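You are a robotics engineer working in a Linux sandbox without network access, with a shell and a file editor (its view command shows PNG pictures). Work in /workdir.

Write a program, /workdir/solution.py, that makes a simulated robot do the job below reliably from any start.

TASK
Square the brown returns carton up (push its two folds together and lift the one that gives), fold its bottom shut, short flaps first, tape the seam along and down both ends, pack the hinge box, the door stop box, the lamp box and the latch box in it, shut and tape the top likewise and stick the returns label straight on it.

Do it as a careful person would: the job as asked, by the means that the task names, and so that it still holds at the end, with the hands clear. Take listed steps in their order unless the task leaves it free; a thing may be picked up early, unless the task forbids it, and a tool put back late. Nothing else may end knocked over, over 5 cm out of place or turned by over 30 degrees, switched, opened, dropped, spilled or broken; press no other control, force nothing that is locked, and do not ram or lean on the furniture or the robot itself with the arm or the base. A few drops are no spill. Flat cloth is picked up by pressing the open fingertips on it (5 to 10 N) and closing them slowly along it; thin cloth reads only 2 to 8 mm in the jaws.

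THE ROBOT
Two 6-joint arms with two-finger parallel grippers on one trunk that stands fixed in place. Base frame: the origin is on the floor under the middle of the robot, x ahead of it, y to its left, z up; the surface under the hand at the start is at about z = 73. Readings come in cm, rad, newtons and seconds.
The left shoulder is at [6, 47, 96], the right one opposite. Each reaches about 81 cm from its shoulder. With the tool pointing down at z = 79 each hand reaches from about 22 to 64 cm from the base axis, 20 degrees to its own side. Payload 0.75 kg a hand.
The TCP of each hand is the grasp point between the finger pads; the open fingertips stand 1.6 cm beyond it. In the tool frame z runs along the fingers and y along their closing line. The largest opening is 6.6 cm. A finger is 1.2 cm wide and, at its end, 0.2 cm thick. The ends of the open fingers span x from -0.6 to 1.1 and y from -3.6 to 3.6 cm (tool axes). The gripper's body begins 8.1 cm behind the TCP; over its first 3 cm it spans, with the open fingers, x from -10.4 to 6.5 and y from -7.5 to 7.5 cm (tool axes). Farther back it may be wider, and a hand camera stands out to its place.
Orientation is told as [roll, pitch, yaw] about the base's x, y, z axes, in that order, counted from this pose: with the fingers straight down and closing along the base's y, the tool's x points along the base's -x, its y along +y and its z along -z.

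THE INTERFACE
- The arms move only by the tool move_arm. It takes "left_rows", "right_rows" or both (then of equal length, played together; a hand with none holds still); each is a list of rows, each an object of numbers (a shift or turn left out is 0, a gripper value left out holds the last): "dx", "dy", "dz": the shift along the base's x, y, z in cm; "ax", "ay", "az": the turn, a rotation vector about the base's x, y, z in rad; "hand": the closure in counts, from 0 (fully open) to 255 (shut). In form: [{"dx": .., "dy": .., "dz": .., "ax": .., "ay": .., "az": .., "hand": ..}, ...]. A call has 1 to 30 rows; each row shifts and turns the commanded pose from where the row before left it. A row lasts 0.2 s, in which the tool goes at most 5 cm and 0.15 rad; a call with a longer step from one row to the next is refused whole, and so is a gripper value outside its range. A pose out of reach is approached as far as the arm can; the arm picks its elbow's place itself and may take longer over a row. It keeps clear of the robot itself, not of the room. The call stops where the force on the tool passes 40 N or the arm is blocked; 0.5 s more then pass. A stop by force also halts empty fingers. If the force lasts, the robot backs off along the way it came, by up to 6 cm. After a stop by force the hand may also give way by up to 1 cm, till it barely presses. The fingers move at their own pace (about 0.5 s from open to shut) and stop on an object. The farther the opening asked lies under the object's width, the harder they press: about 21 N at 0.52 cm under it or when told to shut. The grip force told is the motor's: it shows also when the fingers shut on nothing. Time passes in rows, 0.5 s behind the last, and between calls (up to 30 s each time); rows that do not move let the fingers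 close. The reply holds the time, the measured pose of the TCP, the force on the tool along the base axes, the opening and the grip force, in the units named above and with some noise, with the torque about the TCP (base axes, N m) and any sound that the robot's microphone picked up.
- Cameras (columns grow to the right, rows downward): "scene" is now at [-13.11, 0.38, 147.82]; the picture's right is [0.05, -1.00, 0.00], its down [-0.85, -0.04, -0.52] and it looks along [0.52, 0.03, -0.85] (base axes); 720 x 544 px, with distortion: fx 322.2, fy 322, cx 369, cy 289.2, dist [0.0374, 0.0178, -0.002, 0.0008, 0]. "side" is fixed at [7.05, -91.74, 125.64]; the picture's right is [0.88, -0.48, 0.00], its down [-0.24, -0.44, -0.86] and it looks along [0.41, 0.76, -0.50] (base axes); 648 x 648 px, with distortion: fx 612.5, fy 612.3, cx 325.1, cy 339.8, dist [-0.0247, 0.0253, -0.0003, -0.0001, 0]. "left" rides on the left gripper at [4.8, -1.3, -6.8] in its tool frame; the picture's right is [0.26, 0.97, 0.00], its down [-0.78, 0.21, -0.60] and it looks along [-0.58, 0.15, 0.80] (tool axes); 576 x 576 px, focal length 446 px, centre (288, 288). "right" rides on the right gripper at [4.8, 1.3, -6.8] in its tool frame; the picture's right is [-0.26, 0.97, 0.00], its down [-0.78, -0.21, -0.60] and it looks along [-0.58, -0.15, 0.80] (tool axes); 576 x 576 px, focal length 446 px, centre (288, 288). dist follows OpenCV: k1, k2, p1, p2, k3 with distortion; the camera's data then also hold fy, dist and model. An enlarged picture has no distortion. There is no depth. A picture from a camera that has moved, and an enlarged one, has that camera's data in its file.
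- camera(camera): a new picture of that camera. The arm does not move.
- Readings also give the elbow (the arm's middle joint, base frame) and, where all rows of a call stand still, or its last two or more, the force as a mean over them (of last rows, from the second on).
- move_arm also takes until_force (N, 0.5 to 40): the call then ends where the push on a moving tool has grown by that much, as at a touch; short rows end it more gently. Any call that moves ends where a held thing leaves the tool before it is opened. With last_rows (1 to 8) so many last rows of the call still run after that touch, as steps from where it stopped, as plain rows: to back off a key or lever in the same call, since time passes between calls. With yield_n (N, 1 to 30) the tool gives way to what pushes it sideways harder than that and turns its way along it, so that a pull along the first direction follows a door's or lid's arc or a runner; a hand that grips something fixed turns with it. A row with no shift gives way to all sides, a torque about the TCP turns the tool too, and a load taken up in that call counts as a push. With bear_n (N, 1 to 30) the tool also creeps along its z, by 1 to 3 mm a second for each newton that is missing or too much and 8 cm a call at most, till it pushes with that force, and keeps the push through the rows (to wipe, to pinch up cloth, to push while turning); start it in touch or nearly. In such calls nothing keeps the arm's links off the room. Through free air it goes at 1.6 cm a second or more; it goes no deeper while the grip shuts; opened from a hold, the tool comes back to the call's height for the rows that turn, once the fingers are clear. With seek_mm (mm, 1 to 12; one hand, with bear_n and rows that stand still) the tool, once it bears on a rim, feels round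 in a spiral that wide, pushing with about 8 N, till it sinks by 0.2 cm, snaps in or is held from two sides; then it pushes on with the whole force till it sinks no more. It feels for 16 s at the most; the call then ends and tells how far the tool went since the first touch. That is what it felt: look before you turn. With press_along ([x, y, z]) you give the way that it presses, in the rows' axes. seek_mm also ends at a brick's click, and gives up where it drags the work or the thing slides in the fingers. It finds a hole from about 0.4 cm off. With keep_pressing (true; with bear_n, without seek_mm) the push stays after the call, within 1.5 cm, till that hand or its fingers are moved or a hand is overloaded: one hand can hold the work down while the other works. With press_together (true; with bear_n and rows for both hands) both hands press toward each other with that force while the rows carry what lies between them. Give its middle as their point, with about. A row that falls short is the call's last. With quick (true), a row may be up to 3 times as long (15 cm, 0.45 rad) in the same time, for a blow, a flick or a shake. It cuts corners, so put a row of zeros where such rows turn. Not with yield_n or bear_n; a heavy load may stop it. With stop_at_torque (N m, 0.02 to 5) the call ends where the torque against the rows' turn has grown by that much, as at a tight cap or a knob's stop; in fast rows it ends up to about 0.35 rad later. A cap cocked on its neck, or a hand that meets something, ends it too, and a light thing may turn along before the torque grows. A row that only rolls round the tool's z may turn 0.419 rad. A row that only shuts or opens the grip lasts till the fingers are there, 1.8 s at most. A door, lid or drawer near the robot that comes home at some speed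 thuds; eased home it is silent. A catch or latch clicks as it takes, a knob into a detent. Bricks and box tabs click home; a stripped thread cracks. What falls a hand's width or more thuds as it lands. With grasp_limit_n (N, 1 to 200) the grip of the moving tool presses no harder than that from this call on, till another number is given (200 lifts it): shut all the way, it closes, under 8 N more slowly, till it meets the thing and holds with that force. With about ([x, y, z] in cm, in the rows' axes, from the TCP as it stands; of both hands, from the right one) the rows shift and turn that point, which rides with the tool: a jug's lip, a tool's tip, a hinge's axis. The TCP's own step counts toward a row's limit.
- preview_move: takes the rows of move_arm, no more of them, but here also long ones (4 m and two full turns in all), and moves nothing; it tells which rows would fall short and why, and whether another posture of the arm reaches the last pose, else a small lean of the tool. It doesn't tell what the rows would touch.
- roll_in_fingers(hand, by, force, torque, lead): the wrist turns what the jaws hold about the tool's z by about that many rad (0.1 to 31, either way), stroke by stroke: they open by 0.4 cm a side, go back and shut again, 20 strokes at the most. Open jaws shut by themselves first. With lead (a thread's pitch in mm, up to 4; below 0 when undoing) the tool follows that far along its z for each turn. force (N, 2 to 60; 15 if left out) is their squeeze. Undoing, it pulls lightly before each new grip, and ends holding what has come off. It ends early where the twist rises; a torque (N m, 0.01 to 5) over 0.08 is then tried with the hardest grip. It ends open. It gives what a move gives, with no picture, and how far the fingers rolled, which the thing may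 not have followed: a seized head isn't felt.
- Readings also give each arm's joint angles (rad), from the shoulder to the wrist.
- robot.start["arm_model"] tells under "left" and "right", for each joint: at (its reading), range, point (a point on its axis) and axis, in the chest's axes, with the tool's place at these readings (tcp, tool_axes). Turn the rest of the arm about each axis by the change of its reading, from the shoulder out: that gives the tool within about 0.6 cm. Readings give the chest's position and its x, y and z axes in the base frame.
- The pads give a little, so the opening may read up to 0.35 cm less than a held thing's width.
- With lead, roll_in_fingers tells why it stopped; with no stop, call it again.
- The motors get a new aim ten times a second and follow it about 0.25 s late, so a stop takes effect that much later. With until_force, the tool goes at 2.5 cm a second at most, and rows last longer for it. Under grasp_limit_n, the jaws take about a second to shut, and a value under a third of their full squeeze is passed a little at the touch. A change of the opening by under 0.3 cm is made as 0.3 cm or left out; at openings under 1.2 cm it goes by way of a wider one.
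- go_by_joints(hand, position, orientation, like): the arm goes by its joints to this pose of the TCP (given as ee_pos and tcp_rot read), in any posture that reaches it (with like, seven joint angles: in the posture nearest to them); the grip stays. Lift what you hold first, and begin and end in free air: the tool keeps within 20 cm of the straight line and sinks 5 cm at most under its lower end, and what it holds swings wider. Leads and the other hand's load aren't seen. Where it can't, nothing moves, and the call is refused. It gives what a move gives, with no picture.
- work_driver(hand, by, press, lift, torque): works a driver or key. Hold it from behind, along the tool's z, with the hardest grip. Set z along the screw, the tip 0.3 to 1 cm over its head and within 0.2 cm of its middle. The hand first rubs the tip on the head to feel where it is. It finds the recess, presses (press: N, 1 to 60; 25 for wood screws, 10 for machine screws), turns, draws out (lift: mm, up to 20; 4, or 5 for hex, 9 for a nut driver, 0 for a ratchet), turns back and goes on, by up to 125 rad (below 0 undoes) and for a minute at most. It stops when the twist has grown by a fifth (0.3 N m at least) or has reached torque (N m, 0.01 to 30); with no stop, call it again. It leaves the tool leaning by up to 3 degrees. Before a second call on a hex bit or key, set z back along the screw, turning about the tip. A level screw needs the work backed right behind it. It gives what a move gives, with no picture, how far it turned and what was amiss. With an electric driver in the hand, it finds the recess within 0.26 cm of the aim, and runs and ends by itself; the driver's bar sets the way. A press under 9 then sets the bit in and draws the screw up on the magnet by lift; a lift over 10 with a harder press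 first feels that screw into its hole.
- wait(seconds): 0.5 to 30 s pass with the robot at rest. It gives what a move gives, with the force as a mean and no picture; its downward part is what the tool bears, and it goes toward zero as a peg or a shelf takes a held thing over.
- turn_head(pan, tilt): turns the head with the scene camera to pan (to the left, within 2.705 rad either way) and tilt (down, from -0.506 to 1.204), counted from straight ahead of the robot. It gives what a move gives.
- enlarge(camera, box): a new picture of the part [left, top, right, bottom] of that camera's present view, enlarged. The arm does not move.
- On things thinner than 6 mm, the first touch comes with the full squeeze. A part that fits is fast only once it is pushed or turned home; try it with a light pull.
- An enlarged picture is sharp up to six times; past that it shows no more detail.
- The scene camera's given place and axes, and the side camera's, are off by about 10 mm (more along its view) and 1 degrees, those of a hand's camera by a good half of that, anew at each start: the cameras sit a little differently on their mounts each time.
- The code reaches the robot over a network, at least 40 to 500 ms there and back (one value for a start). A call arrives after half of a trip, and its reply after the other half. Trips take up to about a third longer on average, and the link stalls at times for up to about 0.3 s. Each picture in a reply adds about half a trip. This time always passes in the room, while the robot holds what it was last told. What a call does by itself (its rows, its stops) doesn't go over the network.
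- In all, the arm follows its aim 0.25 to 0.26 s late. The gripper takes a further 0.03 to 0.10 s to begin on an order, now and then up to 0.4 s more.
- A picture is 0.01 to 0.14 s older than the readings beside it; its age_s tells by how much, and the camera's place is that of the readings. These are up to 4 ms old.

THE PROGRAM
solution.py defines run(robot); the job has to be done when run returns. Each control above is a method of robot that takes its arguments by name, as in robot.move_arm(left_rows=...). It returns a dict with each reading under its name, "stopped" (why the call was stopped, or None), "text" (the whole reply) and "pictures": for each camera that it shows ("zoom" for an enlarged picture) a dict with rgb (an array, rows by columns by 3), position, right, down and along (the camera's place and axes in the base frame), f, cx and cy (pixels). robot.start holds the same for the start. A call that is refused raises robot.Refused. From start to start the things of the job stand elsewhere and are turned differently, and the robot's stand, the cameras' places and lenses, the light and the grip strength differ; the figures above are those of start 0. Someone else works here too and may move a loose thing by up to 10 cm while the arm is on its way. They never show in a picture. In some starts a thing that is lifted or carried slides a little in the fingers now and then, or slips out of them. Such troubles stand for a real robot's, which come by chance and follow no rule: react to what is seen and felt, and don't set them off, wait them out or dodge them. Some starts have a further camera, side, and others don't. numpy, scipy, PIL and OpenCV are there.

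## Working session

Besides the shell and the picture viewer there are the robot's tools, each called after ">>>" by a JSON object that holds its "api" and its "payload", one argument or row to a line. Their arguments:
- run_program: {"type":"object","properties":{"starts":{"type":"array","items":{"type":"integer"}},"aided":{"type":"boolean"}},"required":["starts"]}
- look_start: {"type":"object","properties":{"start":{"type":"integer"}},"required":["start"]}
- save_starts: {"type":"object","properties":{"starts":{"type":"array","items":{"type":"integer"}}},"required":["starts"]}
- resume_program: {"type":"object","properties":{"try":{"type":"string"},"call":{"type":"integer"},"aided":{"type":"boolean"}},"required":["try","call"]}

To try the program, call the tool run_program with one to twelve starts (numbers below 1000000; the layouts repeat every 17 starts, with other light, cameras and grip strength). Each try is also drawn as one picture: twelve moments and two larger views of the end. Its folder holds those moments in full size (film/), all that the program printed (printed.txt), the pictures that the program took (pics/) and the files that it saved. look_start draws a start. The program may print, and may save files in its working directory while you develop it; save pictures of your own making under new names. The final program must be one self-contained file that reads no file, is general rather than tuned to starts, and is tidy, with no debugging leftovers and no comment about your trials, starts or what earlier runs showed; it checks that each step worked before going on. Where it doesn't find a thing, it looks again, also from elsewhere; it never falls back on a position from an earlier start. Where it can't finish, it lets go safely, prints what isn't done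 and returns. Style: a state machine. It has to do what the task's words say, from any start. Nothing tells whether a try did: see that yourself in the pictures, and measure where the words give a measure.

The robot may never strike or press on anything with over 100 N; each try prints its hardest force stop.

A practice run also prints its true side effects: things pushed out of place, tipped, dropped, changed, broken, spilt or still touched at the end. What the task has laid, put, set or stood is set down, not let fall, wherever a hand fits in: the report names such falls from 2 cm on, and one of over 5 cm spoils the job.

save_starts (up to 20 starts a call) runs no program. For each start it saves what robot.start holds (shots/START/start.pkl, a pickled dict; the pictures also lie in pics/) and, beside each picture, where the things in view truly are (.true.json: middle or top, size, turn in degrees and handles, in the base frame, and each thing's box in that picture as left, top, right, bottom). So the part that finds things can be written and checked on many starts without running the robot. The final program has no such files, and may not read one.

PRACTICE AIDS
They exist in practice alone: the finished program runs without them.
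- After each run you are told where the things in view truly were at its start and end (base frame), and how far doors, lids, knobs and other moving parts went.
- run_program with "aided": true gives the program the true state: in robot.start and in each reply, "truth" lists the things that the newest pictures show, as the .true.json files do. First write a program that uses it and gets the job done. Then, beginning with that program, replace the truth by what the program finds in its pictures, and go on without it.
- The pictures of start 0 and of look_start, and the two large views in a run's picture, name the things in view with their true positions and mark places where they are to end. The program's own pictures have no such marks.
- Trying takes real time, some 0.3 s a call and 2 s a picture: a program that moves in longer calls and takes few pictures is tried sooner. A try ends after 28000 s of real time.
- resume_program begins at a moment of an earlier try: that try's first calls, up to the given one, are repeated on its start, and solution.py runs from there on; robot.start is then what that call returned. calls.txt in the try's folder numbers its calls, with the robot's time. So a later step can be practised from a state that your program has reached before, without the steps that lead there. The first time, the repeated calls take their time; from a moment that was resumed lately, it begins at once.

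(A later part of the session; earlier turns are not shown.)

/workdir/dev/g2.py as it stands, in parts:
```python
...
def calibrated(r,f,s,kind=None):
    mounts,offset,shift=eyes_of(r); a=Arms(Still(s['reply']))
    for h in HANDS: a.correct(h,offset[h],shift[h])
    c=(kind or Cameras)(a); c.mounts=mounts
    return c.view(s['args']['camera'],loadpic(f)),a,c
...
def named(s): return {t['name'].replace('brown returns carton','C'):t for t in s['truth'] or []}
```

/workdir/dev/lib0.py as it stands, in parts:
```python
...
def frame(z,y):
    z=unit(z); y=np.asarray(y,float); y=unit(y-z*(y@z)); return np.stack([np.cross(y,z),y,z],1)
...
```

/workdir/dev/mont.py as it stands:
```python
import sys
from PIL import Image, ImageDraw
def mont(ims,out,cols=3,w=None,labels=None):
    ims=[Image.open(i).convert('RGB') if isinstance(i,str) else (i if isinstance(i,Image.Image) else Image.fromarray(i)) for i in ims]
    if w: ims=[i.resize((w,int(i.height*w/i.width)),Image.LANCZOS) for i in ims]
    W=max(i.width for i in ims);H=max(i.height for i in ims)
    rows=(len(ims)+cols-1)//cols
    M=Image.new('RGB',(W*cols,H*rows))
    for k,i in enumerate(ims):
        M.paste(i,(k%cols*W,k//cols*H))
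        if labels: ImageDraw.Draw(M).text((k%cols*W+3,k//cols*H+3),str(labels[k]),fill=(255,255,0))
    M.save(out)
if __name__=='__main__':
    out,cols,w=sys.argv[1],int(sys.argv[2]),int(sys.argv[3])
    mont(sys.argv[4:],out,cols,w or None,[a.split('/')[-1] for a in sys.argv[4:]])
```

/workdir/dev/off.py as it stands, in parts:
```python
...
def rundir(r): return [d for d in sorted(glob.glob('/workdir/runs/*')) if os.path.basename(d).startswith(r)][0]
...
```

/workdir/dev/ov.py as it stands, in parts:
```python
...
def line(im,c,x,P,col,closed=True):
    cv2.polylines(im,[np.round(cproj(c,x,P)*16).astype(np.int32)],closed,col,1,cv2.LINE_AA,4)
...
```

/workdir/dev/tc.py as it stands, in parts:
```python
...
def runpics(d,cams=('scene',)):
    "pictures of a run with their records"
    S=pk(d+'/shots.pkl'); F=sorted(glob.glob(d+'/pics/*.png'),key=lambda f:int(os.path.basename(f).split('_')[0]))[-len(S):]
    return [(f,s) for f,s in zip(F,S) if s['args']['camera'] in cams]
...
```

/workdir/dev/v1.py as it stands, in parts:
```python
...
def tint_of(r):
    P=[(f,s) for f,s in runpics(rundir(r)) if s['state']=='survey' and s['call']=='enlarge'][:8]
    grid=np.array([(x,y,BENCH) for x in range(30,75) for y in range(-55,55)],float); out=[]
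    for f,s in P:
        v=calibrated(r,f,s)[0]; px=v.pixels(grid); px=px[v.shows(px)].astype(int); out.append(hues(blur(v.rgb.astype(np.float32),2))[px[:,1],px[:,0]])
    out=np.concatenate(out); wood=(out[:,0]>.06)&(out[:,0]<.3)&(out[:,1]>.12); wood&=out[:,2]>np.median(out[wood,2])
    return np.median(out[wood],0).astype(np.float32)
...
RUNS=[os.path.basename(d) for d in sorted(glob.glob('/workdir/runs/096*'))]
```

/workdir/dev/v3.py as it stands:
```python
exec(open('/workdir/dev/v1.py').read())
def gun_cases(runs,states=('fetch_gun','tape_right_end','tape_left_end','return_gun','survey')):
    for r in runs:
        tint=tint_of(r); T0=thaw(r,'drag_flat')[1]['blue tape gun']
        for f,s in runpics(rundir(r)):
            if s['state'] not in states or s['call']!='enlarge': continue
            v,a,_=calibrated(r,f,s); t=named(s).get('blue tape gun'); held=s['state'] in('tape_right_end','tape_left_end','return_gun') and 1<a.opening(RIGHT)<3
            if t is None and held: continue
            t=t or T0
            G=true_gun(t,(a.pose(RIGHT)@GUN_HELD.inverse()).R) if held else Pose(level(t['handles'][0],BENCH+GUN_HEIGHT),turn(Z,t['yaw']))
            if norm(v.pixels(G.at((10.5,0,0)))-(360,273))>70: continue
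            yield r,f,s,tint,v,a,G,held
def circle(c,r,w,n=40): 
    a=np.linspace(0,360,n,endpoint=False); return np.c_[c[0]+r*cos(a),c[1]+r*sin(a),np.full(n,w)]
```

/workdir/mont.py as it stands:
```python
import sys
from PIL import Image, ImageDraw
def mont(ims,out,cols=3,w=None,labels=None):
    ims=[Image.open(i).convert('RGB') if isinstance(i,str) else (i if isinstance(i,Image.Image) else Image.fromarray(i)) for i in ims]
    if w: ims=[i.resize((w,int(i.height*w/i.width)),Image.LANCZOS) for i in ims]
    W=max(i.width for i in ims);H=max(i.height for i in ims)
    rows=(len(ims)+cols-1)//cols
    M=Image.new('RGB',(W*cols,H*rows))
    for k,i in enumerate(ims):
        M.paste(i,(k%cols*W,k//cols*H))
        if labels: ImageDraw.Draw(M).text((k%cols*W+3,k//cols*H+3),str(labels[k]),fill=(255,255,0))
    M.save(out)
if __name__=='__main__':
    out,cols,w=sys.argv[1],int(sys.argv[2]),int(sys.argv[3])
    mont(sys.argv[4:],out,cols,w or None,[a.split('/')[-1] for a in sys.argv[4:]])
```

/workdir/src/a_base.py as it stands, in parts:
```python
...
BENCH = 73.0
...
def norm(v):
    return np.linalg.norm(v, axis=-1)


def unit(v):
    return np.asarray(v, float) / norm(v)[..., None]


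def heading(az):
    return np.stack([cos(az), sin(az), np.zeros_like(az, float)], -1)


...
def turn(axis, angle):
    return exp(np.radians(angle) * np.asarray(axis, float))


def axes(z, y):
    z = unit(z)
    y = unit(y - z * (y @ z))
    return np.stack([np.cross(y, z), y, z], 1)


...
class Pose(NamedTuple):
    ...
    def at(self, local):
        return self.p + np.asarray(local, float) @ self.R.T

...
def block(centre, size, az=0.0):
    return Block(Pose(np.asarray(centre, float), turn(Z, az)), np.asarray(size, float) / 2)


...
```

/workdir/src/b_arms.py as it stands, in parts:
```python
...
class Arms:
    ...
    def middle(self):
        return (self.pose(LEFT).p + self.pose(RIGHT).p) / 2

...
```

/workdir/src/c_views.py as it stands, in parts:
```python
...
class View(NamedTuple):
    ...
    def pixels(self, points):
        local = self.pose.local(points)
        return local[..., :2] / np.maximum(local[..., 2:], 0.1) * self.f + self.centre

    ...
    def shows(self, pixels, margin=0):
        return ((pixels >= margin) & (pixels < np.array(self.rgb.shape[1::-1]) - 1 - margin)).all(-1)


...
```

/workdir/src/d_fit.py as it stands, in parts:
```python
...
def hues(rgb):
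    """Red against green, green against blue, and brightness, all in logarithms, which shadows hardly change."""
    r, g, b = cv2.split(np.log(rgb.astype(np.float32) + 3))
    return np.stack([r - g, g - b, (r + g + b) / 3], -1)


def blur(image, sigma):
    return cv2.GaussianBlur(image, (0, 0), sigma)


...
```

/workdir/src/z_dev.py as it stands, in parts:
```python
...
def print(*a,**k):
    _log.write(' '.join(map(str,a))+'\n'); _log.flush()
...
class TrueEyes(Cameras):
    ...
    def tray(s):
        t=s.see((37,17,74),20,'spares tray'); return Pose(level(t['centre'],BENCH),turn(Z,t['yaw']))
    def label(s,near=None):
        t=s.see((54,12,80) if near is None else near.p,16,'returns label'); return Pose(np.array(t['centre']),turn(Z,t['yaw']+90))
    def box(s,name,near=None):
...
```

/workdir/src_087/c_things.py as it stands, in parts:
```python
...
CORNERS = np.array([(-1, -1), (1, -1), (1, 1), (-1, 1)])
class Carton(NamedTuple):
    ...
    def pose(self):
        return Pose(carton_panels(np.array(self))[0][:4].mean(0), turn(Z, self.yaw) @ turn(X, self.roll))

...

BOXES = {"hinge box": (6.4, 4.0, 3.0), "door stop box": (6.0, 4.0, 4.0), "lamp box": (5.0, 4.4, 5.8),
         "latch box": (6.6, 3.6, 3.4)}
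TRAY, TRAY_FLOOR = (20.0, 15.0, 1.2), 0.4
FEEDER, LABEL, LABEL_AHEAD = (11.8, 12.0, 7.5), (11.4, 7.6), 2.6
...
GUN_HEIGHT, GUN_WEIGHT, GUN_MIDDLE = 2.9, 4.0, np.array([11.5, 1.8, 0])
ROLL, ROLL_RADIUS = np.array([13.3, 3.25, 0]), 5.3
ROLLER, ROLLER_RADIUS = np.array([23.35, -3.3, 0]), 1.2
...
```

View /workdir/v/a.png

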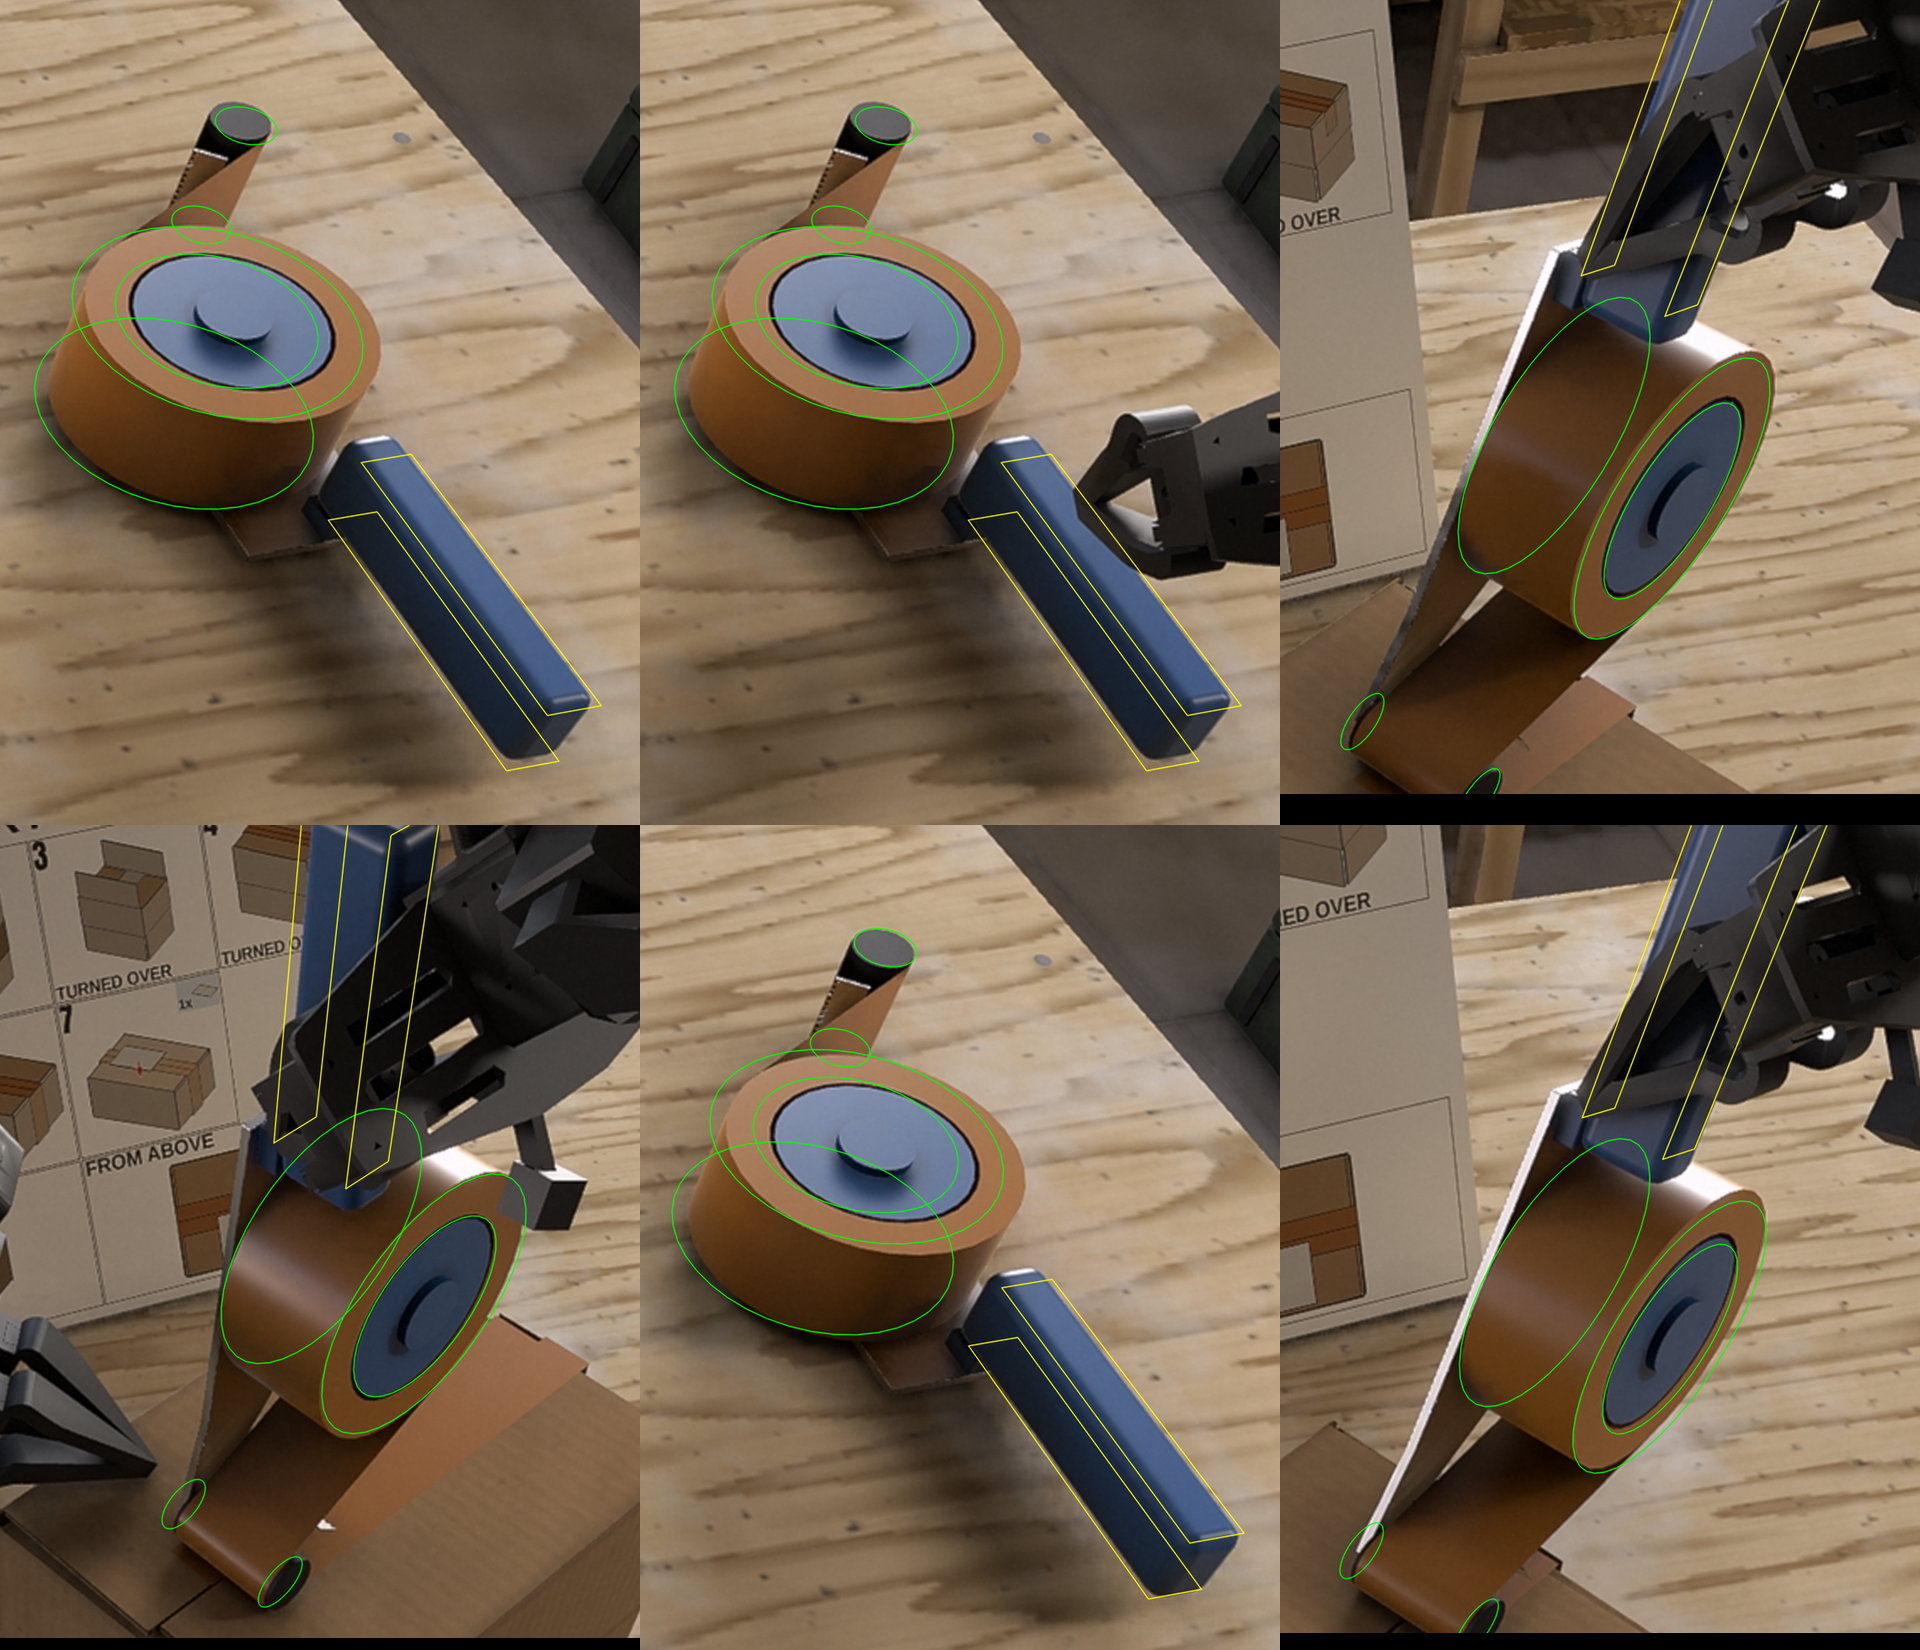

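```bash
cd /workdir; cat > src/d_gsolid.py <<'E'


class Prism(NamedTuple):
    """A convex part of a thing: its colour, its outline from above (anticlockwise), and its lower and upper end."""
    colour: str
    rim: np.ndarray
    low: float
    high: float

    def planes(self):
        sides = np.roll(self.rim, -1, 0) - self.rim
        normals = np.vstack([unit(np.c_[sides[:, 1], -sides[:, 0], 0 * sides[:, 0]]), Z, -Z])
        return normals, np.r_[(normals[:-2, :2] * self.rim).sum(1), self.high, -self.low]

    def distances(self, eye, rays):
        """How far each ray goes till it meets the part."""
        normals, offsets = self.planes()
        slope = rays @ normals.T + 1e-9
        reach = (offsets - normals @ eye) / slope
        enter, leave = np.where(slope < 0, reach, -np.inf).max(-1), np.where(slope > 0, reach, np.inf).min(-1)
        return np.where(enter < leave, enter, np.inf)

    def lines(self, eye):
        """The starts and ends of both rims' pieces, and of the upright edges of its outline as the eye sees it."""
        normals, offsets = self.planes()
        facing = (normals @ eye > offsets)[:-2]
        low, high = (np.c_[self.rim, np.full(len(self.rim), z)] for z in (self.low, self.high))
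        upright = facing != np.roll(facing, 1)
        lower = facing & (self.high - self.low > 0.5)
        return (np.vstack([high, low[lower], low[upright]]),
                np.vstack([np.roll(high, -1, 0), np.roll(low, -1, 0)[lower], high[upright]]))


def slab(colour, xs, ys, zs):
    return Prism(colour, np.mean([xs, ys], 1) + CORNERS * np.ptp([xs, ys], axis=1) / 2, *zs)


def drum(colour, middle, radius, zs):
    return Prism(colour, middle[:2] + radius * heading(np.arange(0, 360, 15 if radius > 2 else 30))[:, :2], *zs)


def appearance(parts, eye, spacing):
    """What an eye sees of a thing, in the thing's frame: dashes along its edges, and evenly spread spots by colour."""
    starts, ends = (np.vstack(points) for points in zip(*(part.lines(eye) for part in parts)))
    counts = np.ceil(norm(ends - starts) / spacing).astype(int)
    steps = np.repeat((ends - starts) / counts[:, None], counts, 0)
    points = np.repeat(starts, counts, 0) + np.concatenate([np.arange(n) + 0.5 for n in counts])[:, None] * steps
    seen = np.min([part.distances(eye, unit(points - eye)) for part in parts], 0) > norm(points - eye) - 0.3
    screen = Pose(eye, axes(points.mean(0) - eye, Y))
    local, depth = screen.local(points), norm(points.mean(0) - eye)
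    flat = local[:, :2] * depth / local[:, 2:]
    grid = np.meshgrid(*(np.arange(low + spacing / 2, high, spacing) for low, high in zip(flat.min(0), flat.max(0))), depth)
    rays = unit(np.stack(grid, -1).reshape(-1, 3) @ screen.R.T)
    distances = np.array([part.distances(eye, rays) for part in parts])
    met = np.isfinite(distances.min(0))
    colours = np.array([part.colour for part in parts])[distances.argmin(0)[met]]
    spots = eye + rays[met] * distances.min(0)[met, None]
    return points[seen], steps[seen], {colour: spots[colours == colour] for colour in sorted(set(colours))}


GUN_PARTS = (drum("orange", ROLL, ROLL_RADIUS, (-2.4, 2.4)), drum("gun", ROLL, 3.6, (2.4, 2.5)),
             drum("black", ROLLER, ROLLER_RADIUS, (2.4, 2.7)), drum("orange", ROLLER, ROLLER_RADIUS, (-2.4, 2.4)),
             slab("gun", (-5.8, 7.1), (-0.95, 0.95), (-1.6, 1.6)))
LABEL_PARTS = (slab("white", (-LABEL[0] / 2, LABEL[0] / 2), (-LABEL[1] / 2, LABEL[1] / 2), (-0.05, 0)),
               slab("black", LABEL_AHEAD + np.array([-0.5, 0.5]) * FEEDER[0], (-FEEDER[1] / 2, FEEDER[1] / 2), (-FEEDER[2], -0.05)))


def cuboid(colour, size):
    """The parts of a plain block that stands on the origin of its frame."""
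    return [slab(colour, (-size[0] / 2, size[0] / 2), (-size[1] / 2, size[1] / 2), (0, size[2]))]
E
sed -i 's/ROLL, ROLL_RADIUS = np.array(\[13.3, 3.25, 0\]), 5.3/ROLL, ROLL_RADIUS = np.array([13.25, 2.8, 0]), 5.3/' src/c_things.py
cat > /tmp/a.py <<'E'
exec(open('/workdir/dev/v3.py').read())
import matplotlib; matplotlib.use('Agg'); import matplotlib.pyplot as plt
S={}
def take(name,v,tint,P):
    H=hues(blur(v.rgb.astype(np.float32),1.6))-tint; px=v.pixels(P); px=px[v.shows(px)].astype(int); S.setdefault(name,[]).append(H[px[:,1],px[:,0]])
for r,f,s,tint,v,a,G,held in gun_cases(RUNS):
    if s['state']=='tape_left_end' : continue
    for k,P in(('hub',circle(ROLL,2.5,2.5,12)),('face',circle(ROLL,4.5,2.5,12)),('cap',circle(ROLLER,.4,2.7,4)),('handle',[(u,0,1.6) for u in range(-4,3)])):
        if held and k=='handle' or held and k=='cap' and G.at(ROLLER)[2]<92: continue
        take(k,v,tint,G.at(P))
for r in RUNS:
    tint=tint_of(r); print(r,tint*10)
    for f,s in runpics(rundir(r)):
        if s['state']=='survey' and s['call']=='enlarge' and s['n']>50:
            v,a,_=calibrated(r,f,s); T=named(s)
            for n,t in T.items():
                if 'centre' not in t or norm(v.pixels(t['centre'])-(360,273))>200: continue
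                if n in BOXES: take(n,v,tint,block(t['centre'],BOXES[n],t['yaw']).pose.at([(x*BOXES[n][0],y*BOXES[n][1],BOXES[n][2]/2) for x in np.linspace(-.4,.4,5) for y in np.linspace(-.4,.4,4)]))
                if n=='returns label':
                    L=Pose(np.array(t['centre']),turn(Z,t['yaw']+90)); take('label',v,tint,L.at([(x,y,0) for x in range(-5,6,2) for y in(-3.3,3.3)])); take('feeder',v,tint,L.at([(x,y,0) for x in range(-2,8,2) for y in(-5,5)]))
                if n=='spares tray': take('tray',v,tint,block(t['centre'],TRAY,t['yaw']).pose.at([(x,y,0) for x in range(-9,10,2) for y in(-6.9,6.9)]))
                if n=='C': take('carton',v,tint,np.array(t['centre'])+[(x,y,0) for x in range(-8,9,3) for y in range(-8,9,3)]); take('bench',v,tint,[(x,y,BENCH) for x in range(30,58,3) for y in(-47,-45,4)])
fig,ax=plt.subplots(1,2,figsize=(19,9))
cols=dict(zip(S,'navy orange k c tan peru dimgray lightgray slategray b g gold r m y'.split()))
cols={'hub':'navy','face':'orange','cap':'k','handle':'c','bench':'y','carton':'saddlebrown','tray':'m','label':'lightgray','feeder':'purple','hinge box':'b','door stop box':'g','lamp box':'gold','latch box':'r'}
for k,v in S.items():
    v=np.concatenate(v); v=v[::1+len(v)//500]; ax[0].scatter(v[:,0],v[:,1],s=5,c=cols[k],label=k); ax[1].scatter(v[:,0]+v[:,1],v[:,2],s=5,c=cols[k])
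ax[0].legend(markerscale=3); [a.grid() for a in ax]; plt.tight_layout(); plt.savefig('/workdir/v/a.png',dpi=85)
E
python3 /tmp/a.py 2>&1 | tail -12
```

```text
Traceback (most recent call last):
  File "/tmp/a.py", line 2, in <module>
    import matplotlib; matplotlib.use('Agg'); import matplotlib.pyplot as plt
    ^^^^^^^^^^^^^^^^^
ModuleNotFoundError: No module named 'matplotlib'
```

```bash
cd /workdir; python3 - <<'E'
s=open('/tmp/a.py').read().replace("import matplotlib; matplotlib.use('Agg'); import matplotlib.pyplot as plt\n","")
s=s[:s.index('fig,ax=')]+'''
from PIL import ImageColor
cols={'hub':'navy','face':'orange','cap':'black','handle':'cyan','bench':'olive','carton':'saddlebrown','tray':'magenta','label':'lightgray','feeder':'purple','hinge box':'blue','door stop box':'green','lamp box':'gold','latch box':'red'}
im=np.full((800,1600,3),255,np.uint8)
for x in np.arange(-2,2.01,.25):
    for o in(0,800): cv2.line(im,(o+int(400+x*200),0),(o+int(400+x*200),800),(225,225,225) if x else (0,0,0))
    cv2.line(im,(0,int(400-x*200)),(1600,int(400-x*200)),(225,225,225) if x else (0,0,0))
for k,v in S.items():
    v=np.concatenate(v); print(k,(np.percentile(v,[5,50,95],axis=0).T*100).round().astype(int).tolist()); v=v[::1+len(v)//500]
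    for p in v: cv2.circle(im,(int(400+p[0]*200),int(400-p[1]*200)),2,ImageColor.getrgb(cols[k]),-1); cv2.circle(im,(int(1200+(p[0]+p[1])*200),int(400-(p[2]+1)*200)),2,ImageColor.getrgb(cols[k]),-1)
Image.fromarray(im).save('/workdir/v/a.png')
'''
open('/tmp/a.py','w').write(s)
E
python3 /tmp/a.py 2>&1 | tail -22
```

```text
096_start10 [ 1.2  2.4 47.5]
096_start11 [ 1.2  2.4 48.1]
096_start12 [ 1.2  2.2 48.9]
096_start13 [ 1.1  2.5 49.2]
096_start4 [ 1.3  2.1 48.2]
096_start5 [ 1.2  2.4 47.5]
096_start7 [ 1.2  2.3 50.8]
096_start9 [ 1.   2.4 47.7]
hub [[-43, -28, -18], [-56, -46, -36], [-68, -37, 21]]
face [[7, 23, 30], [-5, 22, 43], [-63, -27, 12]]
cap [[-13, -11, 7], [-26, -23, -3], [-178, -22, -6]]
handle [[-46, -41, -34], [-59, -56, -50], [-116, -24, -6]]
hinge box [[-63, -46, -6], [-82, -69, -12], [-73, -44, 23]]
door stop box [[-95, -70, -9], [-20, 19, 33], [-69, -46, 32]]
lamp box [[-12, 6, 7], [-22, 101, 123], [-46, -24, 34]]
latch box [[-12, 77, 102], [-21, -15, -9], [-68, -48, 31]]
label [[-14, -12, -10], [-25, -23, -21], [35, 49, 60]]
feeder [[-22, -20, -18], [-36, -33, -31], [-75, -50, -36]]
carton [[9, 12, 15], [8, 12, 15], [-55, -32, -21]]
bench [[-10, 6, 16], [-20, 6, 33], [-120, -22, 16]]
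tray [[-79, -16, -7], [-69, -25, 29], [-121, -69, 8]]
```

View /workdir/v/a.png

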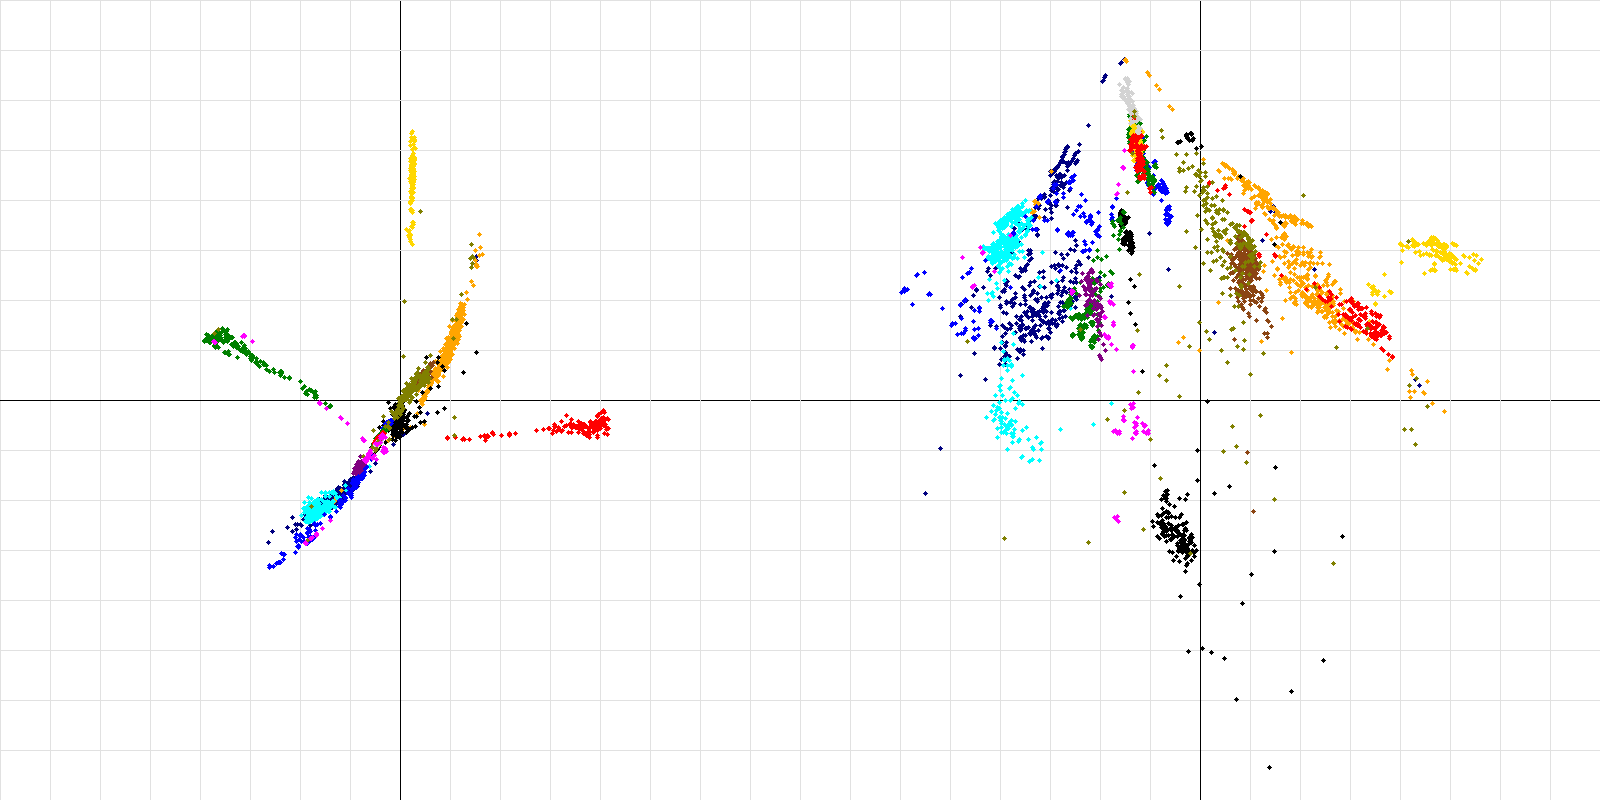

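```bash
cd /workdir; python3 mont.py v/a.png 4 480 runs/096_start4/pics/{076_zoom,077_zoom,078_zoom,495_right,878_zoom,882_right,895_zoom,897_zoom,899_zoom,948_zoom}.png $(ls runs/096_start9/pics/*zoom.png | tail -3 | head -2); for s in 4 9 10 13; do grep -h -i "label\|returns carton:" runs/096_start$s/*.txt | grep -v "^==\|lay_label\|peel_l" | cut -c1-260 | tail -3; done; ls runs/096_start4
```

```text
cal.pkl
calls.txt
film
film.png
log.txt
pics
printed.txt
shots.pkl
solution.py
states.pkl
```

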